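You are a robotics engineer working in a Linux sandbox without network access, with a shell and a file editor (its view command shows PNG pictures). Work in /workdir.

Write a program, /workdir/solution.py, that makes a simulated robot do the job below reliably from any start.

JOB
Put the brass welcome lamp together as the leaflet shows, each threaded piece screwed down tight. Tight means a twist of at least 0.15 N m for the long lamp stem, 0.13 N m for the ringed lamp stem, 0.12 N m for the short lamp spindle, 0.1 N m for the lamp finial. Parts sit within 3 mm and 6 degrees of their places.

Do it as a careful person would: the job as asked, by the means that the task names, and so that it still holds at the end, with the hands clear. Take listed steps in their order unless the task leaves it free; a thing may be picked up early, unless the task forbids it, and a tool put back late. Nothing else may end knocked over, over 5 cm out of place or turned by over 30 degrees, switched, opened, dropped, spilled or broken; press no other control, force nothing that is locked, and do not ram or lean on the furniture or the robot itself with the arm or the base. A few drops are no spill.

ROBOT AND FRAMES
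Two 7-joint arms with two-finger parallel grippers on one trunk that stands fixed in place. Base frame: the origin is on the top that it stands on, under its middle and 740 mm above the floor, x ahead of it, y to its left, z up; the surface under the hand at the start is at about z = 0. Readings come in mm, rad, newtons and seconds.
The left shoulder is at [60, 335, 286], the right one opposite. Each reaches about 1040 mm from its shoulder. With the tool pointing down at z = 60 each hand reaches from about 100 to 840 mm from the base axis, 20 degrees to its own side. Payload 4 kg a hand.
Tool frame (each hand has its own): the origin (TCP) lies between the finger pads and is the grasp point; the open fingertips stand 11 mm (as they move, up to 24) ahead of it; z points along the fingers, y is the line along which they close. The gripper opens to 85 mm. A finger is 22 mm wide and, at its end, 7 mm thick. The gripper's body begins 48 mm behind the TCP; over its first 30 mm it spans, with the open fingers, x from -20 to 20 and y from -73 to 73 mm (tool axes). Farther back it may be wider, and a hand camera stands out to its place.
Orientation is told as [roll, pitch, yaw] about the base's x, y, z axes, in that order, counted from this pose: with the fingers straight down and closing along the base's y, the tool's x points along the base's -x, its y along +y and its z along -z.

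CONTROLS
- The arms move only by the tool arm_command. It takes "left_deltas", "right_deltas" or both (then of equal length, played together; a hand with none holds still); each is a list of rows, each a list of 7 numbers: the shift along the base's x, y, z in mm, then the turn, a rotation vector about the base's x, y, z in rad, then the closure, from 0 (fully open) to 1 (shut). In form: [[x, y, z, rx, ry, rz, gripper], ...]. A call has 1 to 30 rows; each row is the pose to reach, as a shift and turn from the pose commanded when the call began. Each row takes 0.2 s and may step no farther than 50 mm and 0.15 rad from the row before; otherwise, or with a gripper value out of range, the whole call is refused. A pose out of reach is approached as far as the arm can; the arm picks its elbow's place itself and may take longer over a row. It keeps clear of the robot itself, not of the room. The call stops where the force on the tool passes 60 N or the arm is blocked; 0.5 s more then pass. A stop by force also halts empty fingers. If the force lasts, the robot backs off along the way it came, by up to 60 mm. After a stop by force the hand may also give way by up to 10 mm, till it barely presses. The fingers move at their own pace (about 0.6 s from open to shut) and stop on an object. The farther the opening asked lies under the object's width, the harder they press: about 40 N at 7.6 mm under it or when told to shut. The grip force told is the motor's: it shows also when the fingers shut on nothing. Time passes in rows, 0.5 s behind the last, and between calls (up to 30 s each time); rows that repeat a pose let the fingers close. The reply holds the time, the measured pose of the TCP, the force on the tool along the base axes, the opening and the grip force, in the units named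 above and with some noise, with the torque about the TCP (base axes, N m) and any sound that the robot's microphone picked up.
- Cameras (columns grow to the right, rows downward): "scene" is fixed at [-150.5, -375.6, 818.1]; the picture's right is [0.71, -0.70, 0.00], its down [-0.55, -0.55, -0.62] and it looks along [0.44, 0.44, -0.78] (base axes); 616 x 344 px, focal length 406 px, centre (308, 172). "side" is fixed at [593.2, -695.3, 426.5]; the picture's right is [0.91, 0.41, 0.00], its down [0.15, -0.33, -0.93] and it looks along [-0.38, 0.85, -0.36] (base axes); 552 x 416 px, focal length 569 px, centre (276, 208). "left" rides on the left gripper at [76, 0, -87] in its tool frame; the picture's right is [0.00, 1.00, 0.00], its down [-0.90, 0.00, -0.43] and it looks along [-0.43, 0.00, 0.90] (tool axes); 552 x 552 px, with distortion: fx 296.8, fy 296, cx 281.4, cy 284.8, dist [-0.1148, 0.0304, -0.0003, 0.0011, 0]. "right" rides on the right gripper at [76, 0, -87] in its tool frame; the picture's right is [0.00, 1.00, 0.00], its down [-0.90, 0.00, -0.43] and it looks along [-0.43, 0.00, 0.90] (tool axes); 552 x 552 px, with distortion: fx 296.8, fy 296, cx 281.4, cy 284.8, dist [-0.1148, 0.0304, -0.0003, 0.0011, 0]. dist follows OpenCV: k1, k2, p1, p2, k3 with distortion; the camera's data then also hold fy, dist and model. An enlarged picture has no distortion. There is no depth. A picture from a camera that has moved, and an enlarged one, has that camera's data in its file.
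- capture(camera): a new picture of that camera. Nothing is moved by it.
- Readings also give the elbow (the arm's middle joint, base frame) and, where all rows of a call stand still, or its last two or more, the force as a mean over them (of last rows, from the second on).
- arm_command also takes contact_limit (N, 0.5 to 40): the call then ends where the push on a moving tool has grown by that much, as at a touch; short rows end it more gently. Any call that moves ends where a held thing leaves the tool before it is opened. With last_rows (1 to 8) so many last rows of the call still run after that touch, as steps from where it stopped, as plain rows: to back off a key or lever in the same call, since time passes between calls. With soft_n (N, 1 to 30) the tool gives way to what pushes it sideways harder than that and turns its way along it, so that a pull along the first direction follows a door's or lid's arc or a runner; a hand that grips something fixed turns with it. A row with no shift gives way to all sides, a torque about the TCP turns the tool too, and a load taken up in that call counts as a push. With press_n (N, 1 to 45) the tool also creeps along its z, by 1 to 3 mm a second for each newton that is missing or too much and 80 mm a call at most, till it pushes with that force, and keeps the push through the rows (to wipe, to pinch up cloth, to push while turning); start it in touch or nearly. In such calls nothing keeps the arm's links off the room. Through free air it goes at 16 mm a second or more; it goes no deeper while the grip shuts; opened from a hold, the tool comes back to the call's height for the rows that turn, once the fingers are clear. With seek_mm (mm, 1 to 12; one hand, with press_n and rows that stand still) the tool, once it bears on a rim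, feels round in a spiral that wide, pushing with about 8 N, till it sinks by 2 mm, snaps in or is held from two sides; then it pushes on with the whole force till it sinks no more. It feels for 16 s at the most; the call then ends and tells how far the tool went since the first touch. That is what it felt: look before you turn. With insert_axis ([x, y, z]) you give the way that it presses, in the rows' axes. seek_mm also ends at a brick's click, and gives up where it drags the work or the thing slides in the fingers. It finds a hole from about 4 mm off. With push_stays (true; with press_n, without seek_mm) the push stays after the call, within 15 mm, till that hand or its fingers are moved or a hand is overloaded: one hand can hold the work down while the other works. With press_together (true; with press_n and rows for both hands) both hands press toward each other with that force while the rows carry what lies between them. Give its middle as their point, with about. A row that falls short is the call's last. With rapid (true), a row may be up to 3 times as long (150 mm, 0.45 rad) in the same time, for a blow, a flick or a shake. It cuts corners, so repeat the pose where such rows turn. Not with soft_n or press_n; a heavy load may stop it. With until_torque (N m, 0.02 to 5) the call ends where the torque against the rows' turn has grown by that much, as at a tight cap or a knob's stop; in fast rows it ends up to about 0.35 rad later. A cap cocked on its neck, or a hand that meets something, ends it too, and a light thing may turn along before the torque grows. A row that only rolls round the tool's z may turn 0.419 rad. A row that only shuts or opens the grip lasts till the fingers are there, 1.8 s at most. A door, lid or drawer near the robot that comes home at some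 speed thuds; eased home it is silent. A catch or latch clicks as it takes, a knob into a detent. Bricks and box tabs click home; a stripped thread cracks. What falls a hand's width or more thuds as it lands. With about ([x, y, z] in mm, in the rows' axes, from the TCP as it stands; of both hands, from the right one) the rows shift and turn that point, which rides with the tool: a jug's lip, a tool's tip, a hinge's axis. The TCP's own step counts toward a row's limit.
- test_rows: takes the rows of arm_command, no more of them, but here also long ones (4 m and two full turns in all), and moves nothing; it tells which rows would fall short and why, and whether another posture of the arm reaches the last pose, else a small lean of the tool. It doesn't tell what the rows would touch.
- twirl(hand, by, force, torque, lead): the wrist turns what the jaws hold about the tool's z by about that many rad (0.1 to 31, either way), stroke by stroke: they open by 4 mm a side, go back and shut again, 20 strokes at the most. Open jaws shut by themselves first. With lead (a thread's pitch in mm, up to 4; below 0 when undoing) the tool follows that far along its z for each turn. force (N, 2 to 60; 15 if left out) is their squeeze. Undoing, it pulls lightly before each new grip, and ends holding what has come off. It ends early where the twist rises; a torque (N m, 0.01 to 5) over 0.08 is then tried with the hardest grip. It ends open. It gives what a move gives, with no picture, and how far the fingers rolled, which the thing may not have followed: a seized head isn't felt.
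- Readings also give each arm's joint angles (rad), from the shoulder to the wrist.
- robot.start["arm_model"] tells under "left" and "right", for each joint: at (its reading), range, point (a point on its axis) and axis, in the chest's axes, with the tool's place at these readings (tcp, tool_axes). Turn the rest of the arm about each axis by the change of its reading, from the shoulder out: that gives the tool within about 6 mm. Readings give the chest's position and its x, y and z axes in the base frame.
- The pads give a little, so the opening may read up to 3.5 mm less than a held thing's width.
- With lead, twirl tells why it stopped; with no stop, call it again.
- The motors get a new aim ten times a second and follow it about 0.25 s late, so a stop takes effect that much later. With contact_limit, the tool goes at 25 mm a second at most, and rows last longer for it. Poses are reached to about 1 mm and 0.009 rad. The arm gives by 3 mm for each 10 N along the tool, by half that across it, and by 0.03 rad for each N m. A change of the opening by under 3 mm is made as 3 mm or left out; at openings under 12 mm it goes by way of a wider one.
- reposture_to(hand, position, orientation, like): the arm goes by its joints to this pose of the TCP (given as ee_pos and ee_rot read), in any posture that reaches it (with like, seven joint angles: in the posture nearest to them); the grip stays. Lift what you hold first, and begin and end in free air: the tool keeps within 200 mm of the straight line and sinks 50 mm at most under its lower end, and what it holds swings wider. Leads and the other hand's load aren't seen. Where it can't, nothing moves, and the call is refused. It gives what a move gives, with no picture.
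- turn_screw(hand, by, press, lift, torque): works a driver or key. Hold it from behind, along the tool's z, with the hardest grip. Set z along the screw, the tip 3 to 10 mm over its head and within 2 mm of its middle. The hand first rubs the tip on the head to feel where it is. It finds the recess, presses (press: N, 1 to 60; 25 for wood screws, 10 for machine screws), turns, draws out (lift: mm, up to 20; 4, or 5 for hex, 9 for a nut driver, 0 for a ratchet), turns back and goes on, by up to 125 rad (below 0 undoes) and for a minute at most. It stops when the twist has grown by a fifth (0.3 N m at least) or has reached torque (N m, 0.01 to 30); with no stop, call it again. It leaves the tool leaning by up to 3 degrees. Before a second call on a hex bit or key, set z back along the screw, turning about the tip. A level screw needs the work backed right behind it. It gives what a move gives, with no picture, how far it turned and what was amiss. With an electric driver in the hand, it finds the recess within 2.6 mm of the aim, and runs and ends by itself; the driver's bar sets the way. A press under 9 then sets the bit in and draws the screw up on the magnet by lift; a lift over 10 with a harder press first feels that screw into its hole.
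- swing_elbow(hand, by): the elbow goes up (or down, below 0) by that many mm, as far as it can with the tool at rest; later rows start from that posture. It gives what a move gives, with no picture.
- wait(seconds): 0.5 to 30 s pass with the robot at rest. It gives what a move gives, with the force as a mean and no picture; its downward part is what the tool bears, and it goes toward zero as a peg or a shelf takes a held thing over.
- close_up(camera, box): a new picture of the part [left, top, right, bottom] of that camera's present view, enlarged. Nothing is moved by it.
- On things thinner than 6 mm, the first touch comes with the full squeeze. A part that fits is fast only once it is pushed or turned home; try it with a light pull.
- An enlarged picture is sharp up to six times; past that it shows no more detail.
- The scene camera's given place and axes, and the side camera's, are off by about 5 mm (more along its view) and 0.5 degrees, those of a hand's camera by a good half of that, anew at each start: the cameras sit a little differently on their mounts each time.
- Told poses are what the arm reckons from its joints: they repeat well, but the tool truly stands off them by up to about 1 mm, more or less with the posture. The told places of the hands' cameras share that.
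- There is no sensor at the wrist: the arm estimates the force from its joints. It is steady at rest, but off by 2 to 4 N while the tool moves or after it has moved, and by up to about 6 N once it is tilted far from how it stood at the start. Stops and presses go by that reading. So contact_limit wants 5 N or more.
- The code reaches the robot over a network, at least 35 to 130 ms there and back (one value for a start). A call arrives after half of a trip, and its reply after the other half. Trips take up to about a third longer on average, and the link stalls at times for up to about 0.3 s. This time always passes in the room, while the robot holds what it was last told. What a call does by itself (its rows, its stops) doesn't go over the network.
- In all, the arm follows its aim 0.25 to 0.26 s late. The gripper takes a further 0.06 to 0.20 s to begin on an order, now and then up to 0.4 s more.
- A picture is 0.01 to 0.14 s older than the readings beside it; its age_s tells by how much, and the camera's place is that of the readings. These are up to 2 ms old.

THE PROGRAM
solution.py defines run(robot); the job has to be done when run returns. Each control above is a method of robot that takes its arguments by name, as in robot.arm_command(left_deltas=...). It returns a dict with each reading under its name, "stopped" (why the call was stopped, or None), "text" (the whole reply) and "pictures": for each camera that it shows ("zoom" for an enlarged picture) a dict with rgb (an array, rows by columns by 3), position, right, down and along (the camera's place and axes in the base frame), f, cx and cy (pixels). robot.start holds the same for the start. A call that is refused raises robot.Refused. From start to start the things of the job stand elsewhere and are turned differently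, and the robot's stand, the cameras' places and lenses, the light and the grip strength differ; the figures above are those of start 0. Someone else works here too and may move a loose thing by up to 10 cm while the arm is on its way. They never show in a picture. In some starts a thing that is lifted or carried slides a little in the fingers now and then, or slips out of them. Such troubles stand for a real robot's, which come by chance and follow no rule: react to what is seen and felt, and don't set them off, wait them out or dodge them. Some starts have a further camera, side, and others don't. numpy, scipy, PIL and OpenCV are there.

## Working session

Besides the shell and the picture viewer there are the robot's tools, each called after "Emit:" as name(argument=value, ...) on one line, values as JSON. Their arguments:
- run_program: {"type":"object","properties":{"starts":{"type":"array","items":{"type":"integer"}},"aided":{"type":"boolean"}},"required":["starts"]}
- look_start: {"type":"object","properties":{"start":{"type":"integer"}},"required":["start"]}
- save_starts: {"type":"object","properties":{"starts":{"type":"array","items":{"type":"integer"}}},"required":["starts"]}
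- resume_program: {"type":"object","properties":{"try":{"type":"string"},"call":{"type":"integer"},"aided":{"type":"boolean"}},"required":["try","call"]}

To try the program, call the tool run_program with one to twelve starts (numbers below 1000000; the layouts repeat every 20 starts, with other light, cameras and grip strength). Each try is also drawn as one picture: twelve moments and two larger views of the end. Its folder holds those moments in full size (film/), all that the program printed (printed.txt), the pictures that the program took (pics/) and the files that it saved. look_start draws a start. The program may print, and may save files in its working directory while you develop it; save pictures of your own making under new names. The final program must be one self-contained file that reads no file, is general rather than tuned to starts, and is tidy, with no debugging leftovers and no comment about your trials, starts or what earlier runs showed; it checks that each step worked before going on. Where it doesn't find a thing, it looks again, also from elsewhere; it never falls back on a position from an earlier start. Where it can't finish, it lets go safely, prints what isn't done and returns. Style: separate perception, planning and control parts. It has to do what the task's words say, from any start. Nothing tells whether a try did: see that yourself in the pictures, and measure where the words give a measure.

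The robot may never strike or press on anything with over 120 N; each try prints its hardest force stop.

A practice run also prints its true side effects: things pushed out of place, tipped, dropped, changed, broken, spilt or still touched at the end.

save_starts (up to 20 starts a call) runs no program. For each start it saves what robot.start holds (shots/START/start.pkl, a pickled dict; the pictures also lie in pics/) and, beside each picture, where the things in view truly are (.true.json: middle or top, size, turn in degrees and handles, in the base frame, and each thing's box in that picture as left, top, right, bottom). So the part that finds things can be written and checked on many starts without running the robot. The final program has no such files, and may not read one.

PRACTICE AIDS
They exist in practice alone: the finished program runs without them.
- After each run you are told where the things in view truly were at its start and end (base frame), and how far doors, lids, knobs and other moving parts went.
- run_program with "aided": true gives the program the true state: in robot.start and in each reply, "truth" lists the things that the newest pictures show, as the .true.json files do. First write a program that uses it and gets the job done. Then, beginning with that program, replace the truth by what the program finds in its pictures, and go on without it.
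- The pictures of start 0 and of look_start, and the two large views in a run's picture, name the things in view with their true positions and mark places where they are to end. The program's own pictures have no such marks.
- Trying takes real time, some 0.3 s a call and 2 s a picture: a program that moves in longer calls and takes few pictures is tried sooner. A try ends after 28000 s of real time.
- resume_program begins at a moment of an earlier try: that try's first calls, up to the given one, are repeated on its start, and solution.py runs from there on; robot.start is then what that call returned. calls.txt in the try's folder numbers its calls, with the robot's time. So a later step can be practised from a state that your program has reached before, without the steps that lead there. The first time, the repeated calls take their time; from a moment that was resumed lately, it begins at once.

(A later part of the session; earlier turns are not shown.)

Emit:
run_program(starts=[72,73,74,75,76,77,78,79,80,81,82,83])

```text
start 72: the program ran to its end; ended at 1182 s after 464 calls; force stops 0; side effects: none; picture: runs/030_start72/film.png
truly, at the start (base frame, mm): lamp foot middle [311.0, -159.0, 30.0], turned 20.0 degrees; lamp drip dish middle [217.0, 214.0, 8.0], turned -106.0 degrees; wide lamp collar middle [186.0, -19.0, 6.0], turned -158.0 degrees; lamp oil bowl middle [474.0, 261.0, 12.0], turned 43.0 degrees; small lamp collar middle [349.0, 127.0, 6.0], turned 3.0 degrees; long lamp stem middle [295.0, 11.0, 40.0], turned -167.0 degrees; ringed lamp stem middle [356.0, 430.0, 40.0], turned 159.0 degrees; short lamp spindle middle [369.0, 301.0, 25.0], turned -77.0 degrees; lamp finial middle [464.0, 74.0, 24.0], turned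 -24.0 degrees; lamp leaflet middle [669.0, 75.0, 133.0], turned -90.0 degrees; bell push module middle [360.0, -340.0, 17.0], turned -90.0 degrees; switch module middle [270.0, -340.0, 17.0], turned -90.0 degrees; cover frame middle [455.0, -410.0, 4.0], turned -90.0 degrees; pilot light module middle [360.0, -410.0, 16.0], turned -90.0 degrees; switch module middle [270.0, -410.0, 17.0], turned -90.0 degrees; fuse holder module middle [360.0, -480.0, 18.0], turned -90.0 degrees
truly, at the end (base frame, mm): lamp foot middle [312.0, -159.0, 30.0], turned 20.0 degrees; lamp drip dish middle [312.0, -158.0, 43.0], turned -148.0 degrees; wide lamp collar middle [312.0, -159.0, 116.0], turned 158.0 degrees; lamp oil bowl middle [312.0, -164.0, 181.0], turned -6.0 degrees; small lamp collar middle [312.0, -158.0, 227.0], turned -28.0 degrees; long lamp stem middle [312.0, -159.0, 91.0], turned 147.0 degrees; ringed lamp stem middle [312.0, -159.0, 162.0], turned 53.0 degrees; short lamp spindle middle [312.0, -159.0, 217.0], turned -166.0 degrees; lamp finial middle [312.0, -159.0, 256.0], turned -96.0 degrees; switch module middle [270.0, -410.0, 17.0], turned -90.0 degrees; switch module middle [270.0, -340.0, 17.0], turned -90.0 degrees; pilot light module middle [360.0, -410.0, 16.0], turned -90.0 degrees; switch module middle [270.0, -480.0, 17.0], turned -90.0 degrees; bell push module middle [360.0, -340.0, 17.0], turned -90.0 degrees; fuse holder module middle [360.0, -480.0, 18.0], turned -90.0 degrees; cover frame middle [455.0, -410.0, 4.0], turned -90.0 degrees
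                                                                                                                                                                                                                                                                                                                                                                                                                                                                                                                                                                                                                                                                                                                                                                                                                                                                                                                                                                                                                                                                                                                                                                                                                                                                                                                                                                                                                                                                                                                                                                                                                                                                                                                                                                                                                                                                                                                                                                                                                                                                                                                                                                                                                                                                                                                                                                                                                                                                                                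                                                            .
END 1181.9 lamp finial elbows 400 355

start 73: the program ran to its end; ended at 1304 s after 565 calls; force stops 0; side effects: none; picture: runs/030_start73/film.png
truly, at the start (base frame, mm): lamp foot middle [204.0, 141.0, 30.0], turned -100.0 degrees; lamp drip dish middle [89.0, -159.0, 8.0], turned -155.0 degrees; wide lamp collar middle [190.0, -242.0, 6.0], turned 21.0 degrees; lamp oil bowl middle [389.0, -176.0, 12.0], turned 86.0 degrees; small lamp collar middle [336.0, 60.0, 6.0], turned 55.0 degrees; long lamp stem middle [423.0, 27.0, 40.0], turned 24.0 degrees; ringed lamp stem middle [256.0, 38.0, 40.0], turned -145.0 degrees; short lamp spindle middle [91.0, 86.0, 25.0], turned -109.0 degrees; lamp finial middle [235.0, -65.0, 24.0], turned 176.0 degrees; lamp leaflet middle [449.0, 204.0, 133.0], turned -46.0 degrees; bell push module middle [530.0, -304.0, 17.0], turned -45.0 degrees; switch module middle [467.0, -368.0, 17.0], turned -45.0 degrees
truly, at the end (base frame, mm): lamp foot middle [203.0, 141.0, 30.0], turned -100.0 degrees; lamp drip dish middle [203.0, 141.0, 43.0], turned -156.0 degrees; wide lamp collar middle [204.0, 141.0, 116.0], turned 122.0 degrees; lamp oil bowl middle [207.0, 143.0, 181.0], turned 129.0 degrees; small lamp collar middle [204.0, 141.0, 227.0], turned 39.0 degrees; long lamp stem middle [203.0, 141.0, 91.0], turned 126.0 degrees; ringed lamp stem middle [203.0, 141.0, 162.0], turned -169.0 degrees; short lamp spindle middle [203.0, 141.0, 217.0], turned 128.0 degrees; lamp finial middle [203.0, 141.0, 256.0], turned 151.0 degrees; lamp leaflet middle [449.0, 204.0, 133.0], turned -46.0 degrees; switch module middle [467.0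, -368.0, 17.0], turned -45.0 degrees; switch module middle [516.0, -417.0, 17.0], turned -45.0 degrees
                                                                                                                                                                                                                                                                                                                                                                                                                                                                                                                                                                                                                                                                                                                                                                                                                                                                                                                                                                                                                                                                                                                                                                                                                                                                                                                                                                                                                                                                                                                                                                                                                                                                                                                                                                                                                                                                                                                                                                                                                                                                                                                                                                                                                                                                                                                                                                                        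                                                                                                                                                                    .
END 1304.2 lamp finial elbows 371 356

start 74: the program ran to its end; ended at 1233 s after 488 calls; force stops 0; side effects: none; picture: runs/030_start74/film.png
truly, at the start (base frame, mm): lamp foot middle [361.0, 109.0, 30.0], turned 56.0 degrees; lamp drip dish middle [128.0, 172.0, 8.0], turned 22.0 degrees; wide lamp collar middle [237.0, 5.0, 6.0], turned -178.0 degrees; lamp oil bowl middle [416.0, -422.0, 12.0], turned 63.0 degrees; small lamp collar middle [317.0, -26.0, 6.0], turned 46.0 degrees; long lamp stem middle [351.0, -98.0, 40.0], turned 43.0 degrees; ringed lamp stem middle [233.0, -243.0, 40.0], turned 90.0 degrees; short lamp spindle middle [248.0, -164.0, 25.0], turned -110.0 degrees; lamp finial middle [415.0, -258.0, 24.0], turned -109.0 degrees; lamp leaflet middle [594.0, -60.0, 133.0], turned -90.0 degrees; bell push module middle [310.0, -540.0, 17.0], turned -90.0 degrees; switch module middle [220.0, -540.0, 17.0], turned -90.0 degrees
truly, at the end (base frame, mm): lamp foot middle [361.0, 109.0, 30.0], turned 50.0 degrees; lamp drip dish middle [361.0, 109.0, 43.0], turned -49.0 degrees; wide lamp collar middle [361.0, 110.0, 116.0], turned -152.0 degrees; lamp oil bowl middle [365.0, 113.0, 181.0], turned 137.0 degrees; small lamp collar middle [360.0, 110.0, 227.0], turned 162.0 degrees; long lamp stem middle [361.0, 109.0, 91.0], turned 26.0 degrees; ringed lamp stem middle [361.0, 109.0, 162.0], turned 27.0 degrees; short lamp spindle middle [361.0, 109.0, 217.0], turned -130.0 degrees; lamp finial middle [361.0, 109.0, 256.0], turned -99.0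 degrees; bell push module middle [310.0, -540.0, 17.0], turned -90.0 degrees; switch module middle [220.0, -540.0, 17.0], turned -90.0 degrees; pilot light module middle [310.0, -610.0, 16.0], turned -90.0 degrees; switch module middle [220.0, -610.0, 17.0], turned -90.0 degrees
                                                                                                                                                                                                                                                                                                                                                                                                                                                                                                                                                                                                                                                                                                                                                                                                                                                                                                                                                                                                                                                                                                                                                                                                                                                                                                                                                                                                                                                                                                                                                                                                                                                                                                                                                                                                                                                                                                                                                                                                                                                                                                                                                                                                       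                                                                                                                                                                                                                                                                                                                                                     .
END 1232.9 lamp finial elbows 414 512

start 75: the program ran to its end; ended at 1275 s after 530 calls; force stops 0; side effects: none; picture: runs/030_start75/film.png
truly, at the start (base frame, mm): lamp foot middle [184.0, -152.0, 30.0], turned -34.0 degrees; lamp drip dish middle [249.0, 159.0, 8.0], turned 70.0 degrees; wide lamp collar middle [187.0, -304.0, 6.0], turned 106.0 degrees; lamp oil bowl middle [362.0, -334.0, 12.0], turned 85.0 degrees; small lamp collar middle [403.0, -62.0, 6.0], turned -100.0 degrees; long lamp stem middle [233.0, 4.0, 40.0], turned -67.0 degrees; ringed lamp stem middle [361.0, 166.0, 40.0], turned 50.0 degrees; short lamp spindle middle [388.0, 253.0, 25.0], turned -154.0 degrees; lamp finial middle [374.0, -182.0, 24.0], turned 21.0 degrees; lamp leaflet middle [588.0, -120.0, 133.0], turned -91.0 degrees; bell push module middle [310.0, -440.0, 17.0], turned -90.0 degrees; cover frame middle [405.0, -510.0, 4.0], turned -90.0 degrees; pilot light module middle [310.0, -510.0, 16.0], turned -90.0 degrees; switch module middle [220.0, -440.0, 17.0], turned -90.0 degrees; fuse holder module middle [310.0, -580.0, 18.0], turned -90.0 degrees; switch module middle [220.0, -510.0, 17.0], turned -90.0 degrees
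truly, at the end (base frame, mm): lamp foot middle [184.0, -152.0, 30.0], turned -35.0 degrees; lamp drip dish middle [184.0, -152.0, 43.0], turned 40.0 degrees; wide lamp collar middle [184.0, -152.0, 116.0], turned 59.0 degrees; lamp oil bowl middle [189.0, -150.0, 181.0], turned 104.0 degrees; small lamp collar middle [184.0, -151.0, 227.0], turned -131.0 degrees; long lamp stem middle [184.0, -152.0, 91.0], turned -131.0 degrees; ringed lamp stem middle [184.0, -152.0, 162.0], turned -20.0 degrees; short lamp spindle middle [184.0, -152.0, 217.0], turned 118.0 degrees; lamp finial middle [184.0, -152.0, 256.0], turned -30.0 degrees; bell push module middle [310.0, -440.0, 17.0], turned -90.0 degrees; switch module middle [220.0, -440.0, 17.0], turned -90.0 degrees; pilot light module middle [310.0, -510.0, 16.0], turned -90.0 degrees; switch module middle [220.0, -510.0, 17.0], turned -90.0 degrees; fuse holder module middle [310.0, -580.0, 18.0], turned -90.0 degrees; cover frame middle [405.0, -510.0, 4.0], turned -90.0 degrees; switch module middle [220.0, -580.0, 17.0], turned -90.0 degrees
                                                                                                                                                                                                                                                                                                                                                                                                                                                                                                                                                                                                                                                                                                                                                                                                                                                                                                                                                                                                                                                                                                                                                                                                                                                                                                                                  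                                                                                                                                                                                                                                                                                                                                                                                                                                                                                                                                                                                                                                                                                                                                                                                                                                                                                                                                                                                                                                                                                                                                                                                                                          .
END 1274.6 lamp finial elbows 357 358

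start 76: the program ran to its end; ended at 1681 s after 570 calls; force stops 0; side effects: none; picture: runs/030_start76/film.png
truly, at the start (base frame, mm): lamp foot middle [362.0, 303.0, 30.0], turned 154.0 degrees; lamp drip dish middle [63.0, 159.0, 8.0], turned 111.0 degrees; wide lamp collar middle [386.0, 49.0, 6.0], turned -70.0 degrees; lamp oil bowl middle [319.0, -149.0, 12.0], turned -60.0 degrees; small lamp collar middle [119.0, -12.0, 6.0], turned -175.0 degrees; long lamp stem middle [195.0, 114.0, 40.0], turned -83.0 degrees; ringed lamp stem middle [277.0, 104.0, 40.0], turned 79.0 degrees; short lamp spindle middle [337.0, 427.0, 25.0], turned -83.0 degrees; lamp finial middle [323.0, 62.0, 24.0], turned -175.0 degrees; lamp leaflet middle [585.0, 167.0, 133.0], turned -92.0 degrees; bell push module middle [310.0, -340.0, 17.0], turned -90.0 degrees
truly, at the end (base frame, mm): lamp foot middle [362.0, 304.0, 30.0], turned 145.0 degrees; lamp drip dish middle [362.0, 304.0, 43.0], turned 123.0 degrees; wide lamp collar middle [363.0, 304.0, 116.0], turned -60.0 degrees; lamp oil bowl middle [360.0, 299.0, 181.0], turned -28.0 degrees; small lamp collar middle [362.0, 304.0, 227.0], turned -140.0 degrees; long lamp stem middle [362.0, 304.0, 91.0], turned -60.0 degrees; ringed lamp stem middle [362.0, 304.0, 162.0], turned 87.0 degrees; short lamp spindle middle [362.0, 304.0, 217.0], turned 157.0 degrees; lamp finial middle [362.0, 304.0, 256.0], turned -169.0 degrees; pilot light module middle [310.0, -410.0, 16.0], turned -90.0 degrees; bell push module middle [310.0, -340.0, 17.0], turned -90.0 degrees; switch module middle [220.0, -410.0, 17.0], turned -90.0 degrees; fuse holder module middle [310.0, -480.0, 18.0], turned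 -90.0 degrees; switch module middle [220.0, -340.0, 17.0], turned -90.0 degrees; switch module middle [220.0, -480.0, 17.0], turned -90.0 degrees; cover frame middle [405.0, -410.0, 4.0], turned -90.0 degrees
                                                                                                                                                                                                                                                                                                                                                                                                                                                                                                                                                                                                                                                                                                                                                                                                                                                                                                                                                                                                                                                                                                                                                                                                                                                                                                                                                                                                                                                                                                                                                                                                                                                                                                                                                                                                                                                                                                                                                                                                                                                                                                                                                                                                                                                                              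                                                                                                                                                                                                                                                                              .
END 1680.9 lamp finial elbows 560 358

start 77: the program ran to its end; ended at 1274 s after 551 calls; force stops 0; side effects: none; picture: runs/030_start77/film.png
truly, at the start (base frame, mm): lamp foot middle [116.0, 106.0, 30.0], turned -83.0 degrees; lamp drip dish middle [392.0, 448.0, 8.0], turned -92.0 degrees; wide lamp collar middle [238.0, -148.0, 6.0], turned 53.0 degrees; lamp oil bowl middle [422.0, -163.0, 12.0], turned 114.0 degrees; small lamp collar middle [338.0, 105.0, 6.0], turned 109.0 degrees; long lamp stem middle [370.0, 233.0, 40.0], turned 38.0 degrees; ringed lamp stem middle [413.0, 49.0, 40.0], turned 71.0 degrees; short lamp spindle middle [251.0, 171.0, 25.0], turned -137.0 degrees; lamp finial middle [259.0, 113.0, 24.0], turned -101.0 degrees; lamp leaflet middle [645.0, 124.0, 133.0], turned -94.0 degrees; bell push module middle [360.0, -290.0, 17.0], turned -90.0 degrees; switch module middle [270.0, -290.0, 17.0], turned -90.0 degrees; cover frame middle [455.0, -360.0, 4.0], turned -90.0 degrees; pilot light module middle [360.0, -360.0, 16.0], turned -90.0 degrees; switch module middle [270.0, -360.0, 17.0], turned -90.0 degrees
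truly, at the end (base frame, mm): lamp foot middle [117.0, 106.0, 30.0], turned -85.0 degrees; lamp drip dish middle [117.0, 107.0, 43.0], turned -116.0 degrees; wide lamp collar middle [117.0, 107.0, 116.0], turned 91.0 degrees; lamp oil bowl middle [118.0, 112.0, 181.0], turned 167.0 degrees; small lamp collar middle [117.0, 107.0, 227.0], turned 161.0 degrees; long lamp stem middle [117.0, 106.0, 91.0], turned 22.0 degrees; ringed lamp stem middle [117.0, 106.0, 162.0], turned 83.0 degrees; short lamp spindle middle [117.0, 106.0, 217.0], turned -159.0 degrees; lamp finial middle [117.0, 106.0, 256.0], turned -98.0 degrees; switch module middle [270.0, -430.0, 17.0], turned -90.0 degrees; switch module middle [270.0, -360.0, 17.0], turned -90.0 degrees; fuse holder module middle [360.0, -430.0, 18.0], turned -90.0 degrees; pilot light module middle [360.0, -360.0, 16.0], turned -90.0 degrees; switch module middle [270.0, -290.0, 17.0], turned -90.0 degrees; bell push module middle [360.0, -290.0, 17.0], turned -90.0 degrees; switchboard box middle [350.0, -595.0, 20.0], turned -90.0 degrees
                                                                                                                                                                                                                                                                                                                                                                                                                                                                                                                                                                                                                                                                                                                                                                                                                                                                                                                                                                                                                                                                                                                                                                                                                                                                                                                                       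                                                                                                                                                                                                                                                                                                                                                                                                                                                                                                                                                                                                                                                                                                                                                                                                                                                                                                                                                                                                                                                                                                                                                                                                                     .
END 1274.3 lamp finial elbows 431 393

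start 78: the program ran to its end; ended at 1115 s after 436 calls; force stops 0; side effects: none; picture: runs/030_start78/film.png
truly, at the start (base frame, mm): lamp foot middle [158.0, -16.0, 30.0], turned -104.0 degrees; lamp drip dish middle [343.0, 182.0, 8.0], turned 77.0 degrees; wide lamp collar middle [362.0, -141.0, 6.0], turned -125.0 degrees; lamp oil bowl middle [311.0, 25.0, 12.0], turned 152.0 degrees; small lamp collar middle [146.0, 113.0, 6.0], turned 28.0 degrees; long lamp stem middle [436.0, 14.0, 40.0], turned 117.0 degrees; ringed lamp stem middle [494.0, -119.0, 40.0], turned 92.0 degrees; short lamp spindle middle [466.0, 159.0, 25.0], turned 46.0 degrees; lamp finial middle [466.0, 111.0, 24.0], turned -158.0 degrees; lamp leaflet middle [642.0, 127.0, 133.0], turned -94.0 degrees; bell push module middle [360.0, -390.0, 17.0], turned -90.0 degrees; switch module middle [270.0, -390.0, 17.0], turned -90.0 degrees; pilot light module middle [360.0, -460.0, 16.0], turned -90.0 degrees; cover frame middle [455.0, -460.0, 4.0], turned -90.0 degrees; switch module middle [270.0, -460.0, 17.0], turned -90.0 degrees
truly, at the end (base frame, mm): lamp foot middle [158.0, -16.0, 30.0], turned -105.0 degrees; lamp drip dish middle [158.0, -16.0, 43.0], turned 89.0 degrees; wide lamp collar middle [158.0, -16.0, 116.0], turned -82.0 degrees; lamp oil bowl middle [160.0, -11.0, 181.0], turned 164.0 degrees; small lamp collar middle [158.0, -16.0, 227.0], turned 26.0 degrees; long lamp stem middle [158.0, -16.0, 91.0], turned 126.0 degrees; ringed lamp stem middle [158.0, -16.0, 162.0], turned 157.0 degrees; short lamp spindle middle [158.0, -16.0, 217.0], turned 0.0 degrees; lamp finial middle [158.0, -16.0, 256.0], turned -168.0 degrees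; switch module middle [270.0, -390.0, 17.0], turned -90.0 degrees; switch module middle [270.0, -460.0, 17.0], turned -90.0 degrees; bell push module middle [360.0, -390.0, 17.0], turned -90.0 degrees; pilot light module middle [360.0, -460.0, 16.0], turned -90.0 degrees; switch module middle [270.0, -530.0, 17.0], turned -90.0 degrees; fuse holder module middle [360.0, -530.0, 18.0], turned -90.0 degrees; cover frame middle [455.0, -460.0, 4.0], turned -90.0 degrees
                                                                                                                                                                                                                                                                                                                                                                                                                                                                                                                                                                                                                                                                                                                                                                                                                                                                                                                                                                                                                                                                                                                                                                                                                                                                                                                                                                                                                                                                                                                                                                                                                                                                                                                                                                                                                                                                                                                                                                                                       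                                                                                                                                                                                                                                                                                                                                                                                                                                                                                                                                                     .
END 1115.0 lamp finial elbows 357 354

start 79: the program ran to its end; ended at 1259 s after 538 calls; force stops 0; side effects: none; picture: runs/030_start79/film.png
truly, at the start (base frame, mm): lamp foot middle [436.0, 299.0, 30.0], turned -132.0 degrees; lamp drip dish middle [204.0, -58.0, 8.0], turned -38.0 degrees; wide lamp collar middle [203.0, -219.0, 6.0], turned -5.0 degrees; lamp oil bowl middle [385.0, -150.0, 12.0], turned 81.0 degrees; small lamp collar middle [322.0, 151.0, 6.0], turned 5.0 degrees; long lamp stem middle [345.0, 63.0, 40.0], turned 109.0 degrees; ringed lamp stem middle [305.0, 337.0, 40.0], turned 85.0 degrees; short lamp spindle middle [461.0, 13.0, 25.0], turned 3.0 degrees; lamp finial middle [199.0, 132.0, 24.0], turned 37.0 degrees; lamp leaflet middle [659.0, 64.0, 133.0], turned -90.0 degrees
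truly, at the end (base frame, mm): lamp foot middle [436.0, 299.0, 30.0], turned -132.0 degrees; lamp drip dish middle [437.0, 299.0, 43.0], turned 32.0 degrees; wide lamp collar middle [437.0, 299.0, 116.0], turned 60.0 degrees; lamp oil bowl middle [440.0, 303.0, 181.0], turned 137.0 degrees; small lamp collar middle [437.0, 299.0, 227.0], turned 29.0 degrees; long lamp stem middle [436.0, 299.0, 91.0], turned 131.0 degrees; ringed lamp stem middle [436.0, 299.0, 162.0], turned -9.0 degrees; short lamp spindle middle [436.0, 299.0, 217.0], turned 14.0 degrees; lamp finial middle [436.0, 299.0, 256.0], turned 52.0 degrees; switch module middle [270.0, -410.0, 17.0], turned -90.0 degrees; switch module middle [270.0, -340.0, 17.0], turned -90.0 degrees; pilot light module middle [360.0, -410.0, 16.0], turned -90.0 degrees; switch module middle [270.0, -480.0, 17.0], turned -90.0 degrees; bell push module middle [360.0, -340.0, 17.0], turned -90.0 degrees; fuse holder module middle [360.0, -480.0, 18.0], turned -90.0 degrees; cover frame middle [455.0, -410.0, 4.0], turned -90.0 degrees
                                                                                                                                                                                                                                                                                                                                                                                                                                                                                                                                                                                                                                                                                                                                                                                                                                                                                                                                                                                                                                                                                                                                                                                                                                                                                                                                                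                                                                                                                                                                                                                                                                                                                                                                                                                                                                                                                                                                                                                                                                                                                                                                                                                                                                                                                                                                                                                                                                                                                                                                                                            .
END 1258.8 lamp finial elbows 408 378

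start 80: the program ran to its end; ended at 1769 s after 888 calls; force stops 0; side effects: none; picture: runs/030_start80/film.png
truly, at the start (base frame, mm): lamp foot middle [289.0, 28.0, 30.0], turned 164.0 degrees; lamp drip dish middle [445.0, 75.0, 8.0], turned 93.0 degrees; wide lamp collar middle [332.0, -117.0, 6.0], turned -136.0 degrees; lamp oil bowl middle [170.0, -216.0, 12.0], turned 108.0 degrees; small lamp collar middle [160.0, -34.0, 6.0], turned -141.0 degrees; long lamp stem middle [484.0, -119.0, 40.0], turned 27.0 degrees; ringed lamp stem middle [406.0, 307.0, 40.0], turned 130.0 degrees; short lamp spindle middle [236.0, 265.0, 25.0], turned 50.0 degrees; lamp finial middle [181.0, 132.0, 24.0], turned 91.0 degrees; lamp leaflet middle [647.0, 52.0, 133.0], turned -92.0 degrees; bell push module middle [360.0, -390.0, 17.0], turned -90.0 degrees; switch module middle [270.0, -390.0, 17.0], turned -90.0 degrees
truly, at the end (base frame, mm): lamp foot middle [315.0, 96.0, 30.0], turned 162.0 degrees; lamp drip dish middle [315.0, 96.0, 43.0], turned 36.0 degrees; wide lamp collar middle [315.0, 96.0, 116.0], turned -123.0 degrees; lamp oil bowl middle [319.0, 100.0, 181.0], turned 142.0 degrees; small lamp collar middle [315.0, 96.0, 227.0], turned -108.0 degrees; long lamp stem middle [315.0, 96.0, 91.0], turned -4.0 degrees; ringed lamp stem middle [315.0, 96.0, 162.0], turned 34.0 degrees; short lamp spindle middle [315.0, 96.0, 217.0], turned 170.0 degrees; lamp finial middle [315.0, 96.0, 256.0], turned -3.0 degrees; switch module middle [270.0, -390.0, 17.0], turned -90.0 degrees; switch module middle [270.0, -460.0, 17.0], turned -90.0 degrees; bell push module middle [360.0, -390.0, 17.0], turned -90.0 degrees; pilot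 light module middle [360.0, -460.0, 16.0], turned -90.0 degrees; switch module middle [270.0, -530.0, 17.0], turned -90.0 degrees; fuse holder module middle [360.0, -530.0, 18.0], turned -90.0 degrees; cover frame middle [455.0, -460.0, 4.0], turned -90.0 degrees
                                                                                                                                                                                                                                                                                                                                                                                                                                                                                                                                                                                                                                                                                                                                                                                                                                                                                                                                                                                                                                                                                                                                                                                                                                                                                                                                                                                                                                                                                                                                                                                                                                                                                                                                                                                                                                                                                                                                                                                                                                                                                                                                                                                                                       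                                                                                                                                                                                                                                                                                                                                     .
END 1768.5 lamp finial elbows 475 435

start 81: the program ran to its end; ended at 2007 s after 590 calls; force stops 0; side effects: none; picture: runs/030_start81/film.png
truly, at the start (base frame, mm): lamp foot middle [259.0, 182.0, 30.0], turned 30.0 degrees; lamp drip dish middle [226.0, 362.0, 8.0], turned -52.0 degrees; wide lamp collar middle [336.0, -13.0, 6.0], turned 101.0 degrees; lamp oil bowl middle [282.0, -186.0, 12.0], turned -59.0 degrees; small lamp collar middle [393.0, 185.0, 6.0], turned 62.0 degrees; long lamp stem middle [430.0, -156.0, 40.0], turned -144.0 degrees; ringed lamp stem middle [377.0, 255.0, 40.0], turned 31.0 degrees; short lamp spindle middle [417.0, 12.0, 25.0], turned -106.0 degrees; lamp finial middle [471.0, 281.0, 24.0], turned 34.0 degrees; lamp leaflet middle [647.0, 47.0, 133.0], turned -86.0 degrees
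truly, at the end (base frame, mm): lamp foot middle [260.0, 183.0, 30.0], turned 27.0 degrees; lamp drip dish middle [260.0, 182.0, 43.0], turned -110.0 degrees; wide lamp collar middle [261.0, 183.0, 116.0], turned 81.0 degrees; lamp oil bowl middle [259.0, 187.0, 181.0], turned -167.0 degrees; small lamp collar middle [260.0, 182.0, 227.0], turned 24.0 degrees; long lamp stem middle [260.0, 183.0, 91.0], turned -149.0 degrees; ringed lamp stem middle [260.0, 183.0, 162.0], turned -47.0 degrees; short lamp spindle middle [260.0, 183.0, 217.0], turned -167.0 degrees; lamp finial middle [260.0, 183.0, 256.0], turned -101.0 degrees; switch module middle [270.0, -360.0, 17.0], turned -90.0 degrees; switch module middle [270.0, -430.0, 17.0], turned -90.0 degrees; pilot light module middle [360.0, -360.0, 16.0], turned -90.0 degrees; switch module middle [270.0, -290.0, 17.0], turned -90.0 degrees; fuse holder module middle [360.0, -430.0, 18.0], turned -90.0 degrees; bell push module middle [360.0, -290.0, 17.0], turned -90.0 degrees; cover frame middle [455.0, -360.0, 4.0], turned -90.0 degrees
                                                                                                                                                                                                                                                                                                                                                                                                                                                                                                                                                                                                                                                                                                                                                                                                                                                                                                                                                                                                                                                                                                                                                                                                                                                                                                                                         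                                                                                                                                                                                                                                                                                                                                                                                                                                                                                                                                                                                                                                                                                                                                                                                                                                                                                                                                                                                                                                                                                                                                                                                                                   .
END 2007.0 lamp finial elbows 383 357

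start 82: the program ran to its end; ended at 1387 s after 611 calls; force stops 0; side effects: none; picture: runs/030_start82/film.png
truly, at the start (base frame, mm): lamp foot middle [295.0, -69.0, 30.0], turned -91.0 degrees; lamp drip dish middle [340.0, 97.0, 8.0], turned -148.0 degrees; wide lamp collar middle [131.0, -87.0, 6.0], turned -50.0 degrees; lamp oil bowl middle [237.0, -261.0, 12.0], turned -127.0 degrees; small lamp collar middle [307.0, 350.0, 6.0], turned -134.0 degrees; long lamp stem middle [85.0, 41.0, 40.0], turned 144.0 degrees; ringed lamp stem middle [257.0, 231.0, 40.0], turned -92.0 degrees; short lamp spindle middle [226.0, 181.0, 25.0], turned 154.0 degrees; lamp finial middle [391.0, -102.0, 24.0], turned 50.0 degrees; lamp leaflet middle [552.0, 50.0, 133.0], turned -87.0 degrees; bell push module middle [260.0, -390.0, 17.0], turned -90.0 degrees
truly, at the end (base frame, mm): lamp foot middle [295.0, -69.0, 30.0], turned -93.0 degrees; lamp drip dish middle [294.0, -70.0, 43.0], turned -165.0 degrees; wide lamp collar middle [295.0, -70.0, 116.0], turned -35.0 degrees; lamp oil bowl middle [297.0, -75.0, 181.0], turned 23.0 degrees; small lamp collar middle [294.0, -69.0, 227.0], turned 165.0 degrees; long lamp stem middle [295.0, -69.0, 91.0], turned 81.0 degrees; ringed lamp stem middle [295.0, -69.0, 162.0], turned 79.0 degrees; short lamp spindle middle [295.0, -69.0, 217.0], turned 98.0 degrees; lamp finial middle [295.0, -69.0, 256.0], turned 15.0 degrees; bell push module middle [260.0, -390.0, 17.0], turned -90.0 degrees; pilot light module middle [260.0, -460.0, 16.0], turned -90.0 degrees; switch module middle [170.0, -390.0, 17.0], turned -90.0 degrees; switch module middle [170.0, -460.0, 17.0], turned -90.0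 degrees; cover frame middle [355.0, -460.0, 4.0], turned -90.0 degrees; fuse holder module middle [260.0, -530.0, 18.0], turned -90.0 degrees; switch module middle [170.0, -530.0, 17.0], turned -90.0 degrees
                                                                                                                                                                                                                                                                                                                                                                                                                                                                                                                                                                                                                                                                                                                                                                                                                                                                                                                                                                                                                                                                                                                                                                                                                                                                                                                                                                                                                                                                                                                                                                                                                                                                                                                                                                                                                                                                                                                                                                                                                                                                                                                                                                                                                                                                               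                                                                                                                                                                                                                                                                             .
END 1387.3 lamp finial elbows 362 356

start 83: the program ran to its end; ended at 1169 s after 457 calls; force stops 0; side effects: none; picture: runs/030_start83/film.png
truly, at the start (base frame, mm): lamp foot middle [269.0, -48.0, 30.0], turned 47.0 degrees; lamp drip dish middle [159.0, 153.0, 8.0], turned 134.0 degrees; wide lamp collar middle [400.0, -85.0, 6.0], turned -32.0 degrees; lamp oil bowl middle [399.0, -361.0, 12.0], turned 101.0 degrees; small lamp collar middle [457.0, 107.0, 6.0], turned -59.0 degrees; long lamp stem middle [438.0, -209.0, 40.0], turned -23.0 degrees; ringed lamp stem middle [410.0, 25.0, 40.0], turned 117.0 degrees; short lamp spindle middle [496.0, -1.0, 25.0], turned 83.0 degrees; lamp finial middle [472.0, -70.0, 24.0], turned -93.0 degrees; lamp leaflet middle [654.0, -92.0, 133.0], turned -91.0 degrees; bell push module middle [360.0, -490.0, 17.0], turned -90.0 degrees; switch module middle [270.0, -490.0, 17.0], turned -90.0 degrees
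truly, at the end (base frame, mm): lamp foot middle [269.0, -48.0, 30.0], turned 44.0 degrees; lamp drip dish middle [269.0, -48.0, 43.0], turned 108.0 degrees; wide lamp collar middle [269.0, -48.0, 116.0], turned 7.0 degrees; lamp oil bowl middle [271.0, -43.0, 181.0], turned 154.0 degrees; small lamp collar middle [268.0, -48.0, 227.0], turned -90.0 degrees; long lamp stem middle [269.0, -48.0, 91.0], turned -7.0 degrees; ringed lamp stem middle [269.0, -48.0, 162.0], turned 105.0 degrees; short lamp spindle middle [269.0, -48.0, 217.0], turned 143.0 degrees; lamp finial middle [269.0, -48.0, 256.0], turned -128.0 degrees; switch module middle [270.0, -490.0, 17.0], turned -90.0 degrees; bell push module middle [360.0, -490.0, 17.0], turned -90.0 degrees; switch module middle [270.0, -560.0, 17.0], turned -90.0 degrees; pilot light module middle [360.0, -560.0, 16.0], turned -90.0 degrees; switch module middle [270.0, -630.0, 17.0], turned -90.0 degrees
                                                                                                                                                                                                                                                                                                                                                                                                                                                                                                                                                                                                                                                                                                                                                                                                                                                                                                                                                                                                                                                                                                                                                                                                                                                                                                                                                                                                                                                                                    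                                                                                                                                                                                                                                                                                                                                                                                                                                                                                                                                                                                                                                                                                                                                                                                                                                                                                                                                                                                                                                                                        .
END 1169.2 lamp finial elbows 358 362
```

```bash
cd /workdir; python3 dev/stats.py 030 900 | grep -v "^    \(w\|hold\) "
```

```text
030_start72 
030_start73 moved lamp drip dish|moved long lamp stem|moved wide lamp collar|[472] arm_command: stopped in row 6 (right hand): the held thing left the tool; the commanded pose is now the measured one|Setback: the ringed lamp stem has slipped out of the hand|slide ringed lamp stem [-0.121, 0.16, -0.206, 0.002, -0.002, -0.003, 0.91] [-2.175, -0.024, 1.533, -0.0, 0.033, 0.002, 1.0]|moved small lamp collar|Setback: the small lamp collar was out of reach
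030_start74 [0] ELBOW right 512 arm_command  at [367.0, -278.0, 345.0] q [2.01, -0.52, 1.24, 1.76, 0.49, 1.57, 2.32]|Setback: the lamp drip dish is not where it was|slide lamp drip dish 3.2|[360] arm_command: right hand out of reach, approached as far as the arm can: row 6 (row 6: joint 6 at its end (1 is at the shoulder); short by 28.0 m|[1224] arm_command: right hand out of reach, approached as far as the arm can: row 2 (row 2: joint 6 at its end (1 is at the shoulder); short by 15.0 
030_start75 tilt wide lamp collar -0.4|moved wide lamp collar|moved lamp oil bowl|moved lamp finial|Setback: the lamp finial was out of reach
030_start76 [0] ELBOW left 560 arm_command  at [440.0, 389.0, 380.0] q [2.03, -0.69, 1.34, 1.47, 0.69, 1.79, 2.57]|moved lamp drip dish|Setback: the short lamp spindle is not tight yet|[1368] arm_command: stopped in row 4 (left hand): the held thing left the tool; the commanded pose is now the measured one|Setback: the small lamp collar has slipped out of the hand|slide lamp finial 1.9
030_start77 [75] ELBOW left 431 reposture_to /add/pick_up/calibrate/swing at [380.0, 525.0, 115.0] q [-0.58, 0.43, -0.04, 2.02, 0.02, 0.68, 1.98]|moved lamp drip dish|moved long lamp stem|Setback: the long lamp stem was out of reach
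030_start78 
030_start79 tilt ringed lamp stem 0.2|moved ringed lamp stem|moved lamp finial
030_start80 [0] ELBOW left 475 arm_command  at [485.0, 325.0, 380.0] q [-0.72, 0.53, -1.31, 1.29, 0.52, 1.68, 2.66]|Setback: the lamp foot is not where it was|tilt short lamp spindle 0.3|[166] arm_command: stopped in row 5 (right hand): the held thing left the tool; the commanded pose is now the measured one|Setback: the short lamp spindle has slipped out of the hand|tilt ringed lamp stem 0.3|moved ringed lamp stem|Setback: the short lamp spindle is not where it was|tilt short lamp spindle -2.4|slide short lamp spindle [0.039, 0.125, 2.458, -0.0, -0.0, 0.11, 0.76] [2.47, 0.122, -1.821, -0.0, 0.087, 0.145, 1.0]|moved short lamp spindle|tilt short lamp spindle 1.1|slide short lamp spindle [0.016, 0.056, 0.39, -0.0, 0.0, -0.129, 0.83] [8.459, -0.047, -1.618, 0.0, -0.165, -0.097, 0.98]|moved short lamp spindle|slide lamp drip dish 2.8|[1113] arm_command: stopped in row 8 (left hand): the held thing left
030_start81 tilt lamp drip dish -0.3|moved lamp drip dish|Setback: the short lamp spindle is not tight yet|Setback: the lamp finial is not tight yet
030_start82 tilt long lamp stem -0.2|moved long lamp stem|tilt lamp oil bowl -0.3|moved lamp oil bowl|tilt small lamp collar -0.2|moved small lamp collar|slide lamp finial 4.2|moved lamp finial|slide ringed lamp stem [0.17, -0.177, 0.559, 0.001, 0.004, 0.005, 0.91] [-1.296, -0.239, 1.748, -0.002, 0.032, 0.009, 1.0]|slide small lamp collar 2.0|[1105] arm_command: stopped in row 6 (left hand): the held thing left the tool; the commanded pose is now the measured one|Setback: the lamp finial has slipped out of the hand
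030_start83 
lamp drip dish
    depth 14 min [-0.52 -0.35 -0.26] med [0.06 0.03 0.  ] max [0.71 0.69 3.26]
    seat 12 min [-0.4   0.    0.96] med [-0.04  0.25  1.  ] max [0.23 0.4  1.  ]
long lamp stem
    depth 12 min [-0.46 -0.44  4.14] med [-0.2  -0.12  4.34] max [0.39 0.58 4.53]
    seat 12 min [-0.66  0.4   0.94] med [-0.22  1.    1.  ] max [0.08 1.8  1.  ]
    tw 12 min 18.73 med 19.17 max 23.77
wide lamp collar
    depth 12 min [-0.74 -0.56 -1.59] med [0.08 0.02 0.02] max [1.1  0.25 0.38]
    seat 12 min [-0.31  0.1   0.97] med [-0.06  0.3   0.99] max [0.07 0.8  1.  ]
ringed lamp stem
    depth 12 min [-0.43 -0.65  3.44] med [-0.05 -0.08  4.01] max [0.68 0.67 4.24]
    seat 12 min [-1.17  0.1   0.97] med [-0.13  0.4   0.99] max [0.25 0.9  1.  ]
    tw 12 min 18.73 med 19.16 max 19.18
lamp oil bowl
    depth 12 min [-0.4  -0.8  -0.51] med [-0.07 -0.3  -0.2 ] max [0.42 0.32 0.14]
    seat 12 min [-0.61  0.3   0.88] med [-0.06  0.6   0.92] max [0.22 1.3  0.96]
short lamp spindle
    depth 12 min [-0.96 -0.84  5.93] med [-0.03 -0.25  6.21] max [0.85 0.29 6.37]
    seat 14 min [-0.6   0.3   0.91] med [0.06 0.5  1.  ] max [0.54 1.5  1.  ]
    tw 14 min 38.21 med 38.81 max 84.24
small lamp collar
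    depth 12 min [-0.71 -0.34 -0.61] med [-0.28 -0.18  0.22] max [0.36 0.29 0.42]
    seat 12 min [-0.25  0.3   0.96] med [0.06 0.65 1.  ] max [0.35 1.6  1.  ]
lamp finial
    depth 12 min [-1.28 -0.86  4.54] med [-0.14 -0.22  4.74] max [0.78 0.63 5.05]
    seat 13 min [-1.01  0.1   0.93] med [-0.59  0.9   1.  ] max [0.37 1.7  1.  ]
    tw 13 min 38.19 med 38.23 max 104.0
```

```bash
cd /workdir && for s in 76 81; do echo == $s; awk '/pick_up.*spindle/{p=1} p' runs/030_start$s/printed.txt | grep -E "twirl|Setback|DONE|seat|pick_up" | cut -c1-150 | sed 's/DEV twirl //' | awk '{ if ($2=="None") {n++; last=$0} else { if(n) print n" free strokes, last: "last; n=0; print} }' | head -64; done
```

```text
== 76
[677 v71] pick_up left short lamp spindle roll 3.85 tilt 0.0 held [0.08, 0.0, 27.3] w 23.6 F 21.1
13 free strokes, last: 3.107 None [ 0.2 -0.1 28.2] [ 0.001 -0.001  0.   ] 2.34 [-0.119  0.016] 36.0
0.628 the twist at the wrist rose to the torque asked for [ 0.1 -0.1 27.6] [-0.002  0.001  0.   ] 4.54 [ 0.052 -0.007] 36.4
0.733 the twist at the wrist rose to the torque asked for [-0.1  0.  26.5] [-0.002 -0.001  0.   ] 5.15 [ 0.101 -0.014] 36.8
5 free strokes, last: 3.107 None [ 0.1 -0.3 24.2] [0.003 0.003 0.   ] 2.08 [-0.152  0.023] 37.2
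Setback: the short lamp spindle is not tight yet
DEV seat [ 0.201 -0.332  0.537  0.006] 0.91 0.91 41
8 free strokes, last: 3.107 None [ 0.1  0.3 24.6] [0.002 0.002 0.   ] 2.34 [-0.127  0.019] 36.8
0.908 the twist at the wrist rose to the torque asked for [-0.2  0.3 24.3] [0.    0.002 0.   ] 4.73 [ 0.072 -0.009] 36.8
0.925 the twist at the wrist rose to the torque asked for [-0.4  0.8 23.9] [0.    0.002 0.   ] 4.71 [ 0.072 -0.009] 36.8
0.908 the twist at the wrist rose to the torque asked for [ 0.  0. 23.] [0.    0.003 0.   ] 4.73 [ 0.072 -0.009] 36.4
0.908 the twist at the wrist rose to the torque asked for [-0.1  0.4 22.5] [-0.002 -0.002  0.   ] 4.69 [ 0.072 -0.01 ] 36.4
DEV seat [ 0.281 -0.266 -0.231  0.007] 0.83 0.98 39
[1351 v75] add short lamp spindle DONE
[1367 v77] pick_up left small lamp collar roll 3.76 tilt 0.0 held [0.39, 0.02, 24.5] w 35.6 F 20.7
Setback: the small lamp collar has slipped out of the hand
[1388 v81] pick_up left small lamp collar roll 3.75 tilt 0.0 held [0.11, -0.02, 24.4] w 34.8 F 20.1
DEV seat [0.187 0.116 0.163 0.01 ] 0.99 0.99 84
[1406 v84] add small lamp collar DONE
[1420 v86] pick_up left lamp finial roll 3.15 tilt 0.0 held [0.33, -0.06, 27.0] w 23.2 F 20.8
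12 free strokes, last: 3.107 None [-0.2 -0.5 29.1] [0.002 0.001 0.   ] 2.34 [-0.058  0.005] 35.2
2.478 the twist at the wrist rose to the torque asked for [-0.1 -0.2 28.4] [-0.002 -0.001  0.   ] 3.6 [-0.021  0.   ] 34.8
0.035 the twist at the wrist rose to the torque asked for [-0.6  0.1 28.2] [-0.004 -0.001  0.   ] 5.16 [ 0.03  -0.005] 34.8
DEV seat [ 0.078 -0.824 -0.313  0.001] 0.74 0.98 53
[1669 v89] add lamp finial DONE
== 81
[629 v59] pick_up left short lamp spindle roll 3.08 tilt 0.0 held [0.17, -0.04, 27.7] w 23.4 F 22.1
12 free strokes, last: 3.107 None [-0.3  0.6 29.1] [-0.     0.003  0.   ] 2.34 [-0.298 -0.01 ] 37.1
1.902 the twist at the wrist rose to the torque asked for [-0.4  0.  28.6] [ 0.002 -0.003  0.   ] 2.78 [-0.318 -0.005] 36.8
2 free strokes, last: 3.107 None [ 0.6 -0.4 27.8] [0.005 0.003 0.   ] 2.1 [-0.326  0.   ] 36.8
0.908 the twist at the wrist rose to the torque asked for [-0.   0.1 27.3] [0.002 0.004 0.   ] 4.94 [-0.36  -0.009] 36.8
1 free strokes, last: 3.107 None [-0.1 -0.2 26.4] [ 0.    -0.002  0.   ] 2.35 [-0.321 -0.005] 37.1
1.955 the twist at the wrist rose to the torque asked for [ 0.3  0.  26.1] [ 0.002 -0.001  0.   ] 3.31 [-0.34  -0.005] 36.8
1 free strokes, last: 3.107 None [-0.3 -0.5 25.3] [ 0.002 -0.001  0.   ] 2.16 [-0.326 -0.003] 37.4
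0.908 the twist at the wrist rose to the torque asked for [-0.2  0.5 24.8] [-0.001  0.003  0.   ] 4.84 [-0.358 -0.009] 36.8
Setback: the short lamp spindle is not tight yet
DEV seat [-0.184  0.598  0.157  0.006] 1.0 1.0 42
3 free strokes, last: 3.107 None [-0.1 -1.  26. ] [ 0.    -0.002  0.   ] 2.35 [-0.278 -0.003] 37.1
0.925 the twist at the wrist rose to the torque asked for [ 0.2  0.2 25.4] [-0.004  0.003  0.   ] 4.75 [-0.319 -0.014] 36.8
0.908 the twist at the wrist rose to the torque asked for [-0.   0.2 24.9] [-0.002  0.001  0.   ] 4.75 [-0.326 -0.007] 36.8
0.908 the twist at the wrist rose to the torque asked for [-0.1  0.1 24.4] [-0.002  0.002  0.   ] 4.74 [-0.328 -0.01 ] 36.8
0.925 the twist at the wrist rose to the torque asked for [-0.   0.1 23.6] [0. 0. 0.] 4.73 [-0.332 -0.005] 36.8
DEV seat [-0.186 -0.018  0.023  0.004] 1.0 1.0 47
[1174 v63] add short lamp spindle DONE
[1189 v65] pick_up left small lamp collar roll 3.03 tilt 0.0 held [-0.16, 0.0, 24.7] w 36.0 F 21.5
DEV seat [-0.06   0.111 -0.249  0.005] 1.0 1.0 75
[1207 v68] add small lamp collar DONE
[1222 v70] pick_up left lamp finial roll 3.52 tilt 0.0 held [-0.17, 0.03, 27.7] w 22.8 F 21.4
12 free strokes, last: 3.107 None [-0.6 -0.2 30.9] [-0.     0.002  0.   ] 2.34 [-0.269 -0.024] 35.3
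2.461 the twist at the wrist rose to the torque asked for [-0.4  0.5 29.7] [0. 0. 0.] 4.53 [-0.414 -0.037] 35.3
7 free strokes, last: 3.107 None [-0.5 -0.4 25.5] [-0.003 -0.001  0.   ] 2.32 [-0.281 -0.028] 34.6
Setback: the lamp finial is not tight yet
DEV seat [ 0.02  -0.361  0.372  0.005] 0.94 0.94 67
3 free strokes, last: 3.107 None [-0.6  0.8 25.5] [-0.001 -0.005  0.   ] 2.32 [-0.262 -0.021] 35.3
0.524 the twist at the wrist rose to the torque asked for [-0.6  0.4 25.2] [ 0.002 -0.001  0.   ] 4.65 [-0.415 -0.033] 34.6
11 free strokes, last: 3.107 None [-0.1 -0.6 23.2] [0.002 0.    0.   ] 2.31 [-0.276 -0.021] 34.6
0.035 the twist at the wrist rose to the torque asked for [-0.3  0.3 23.2] [-0.    -0.007  0.   ] 5.34 [-0.45  -0.035] 34.6
DEV seat [-0.468  0.302 -1.01   0.009] 1.0 1.0 70
[1995 v74] add lamp finial DONE
```

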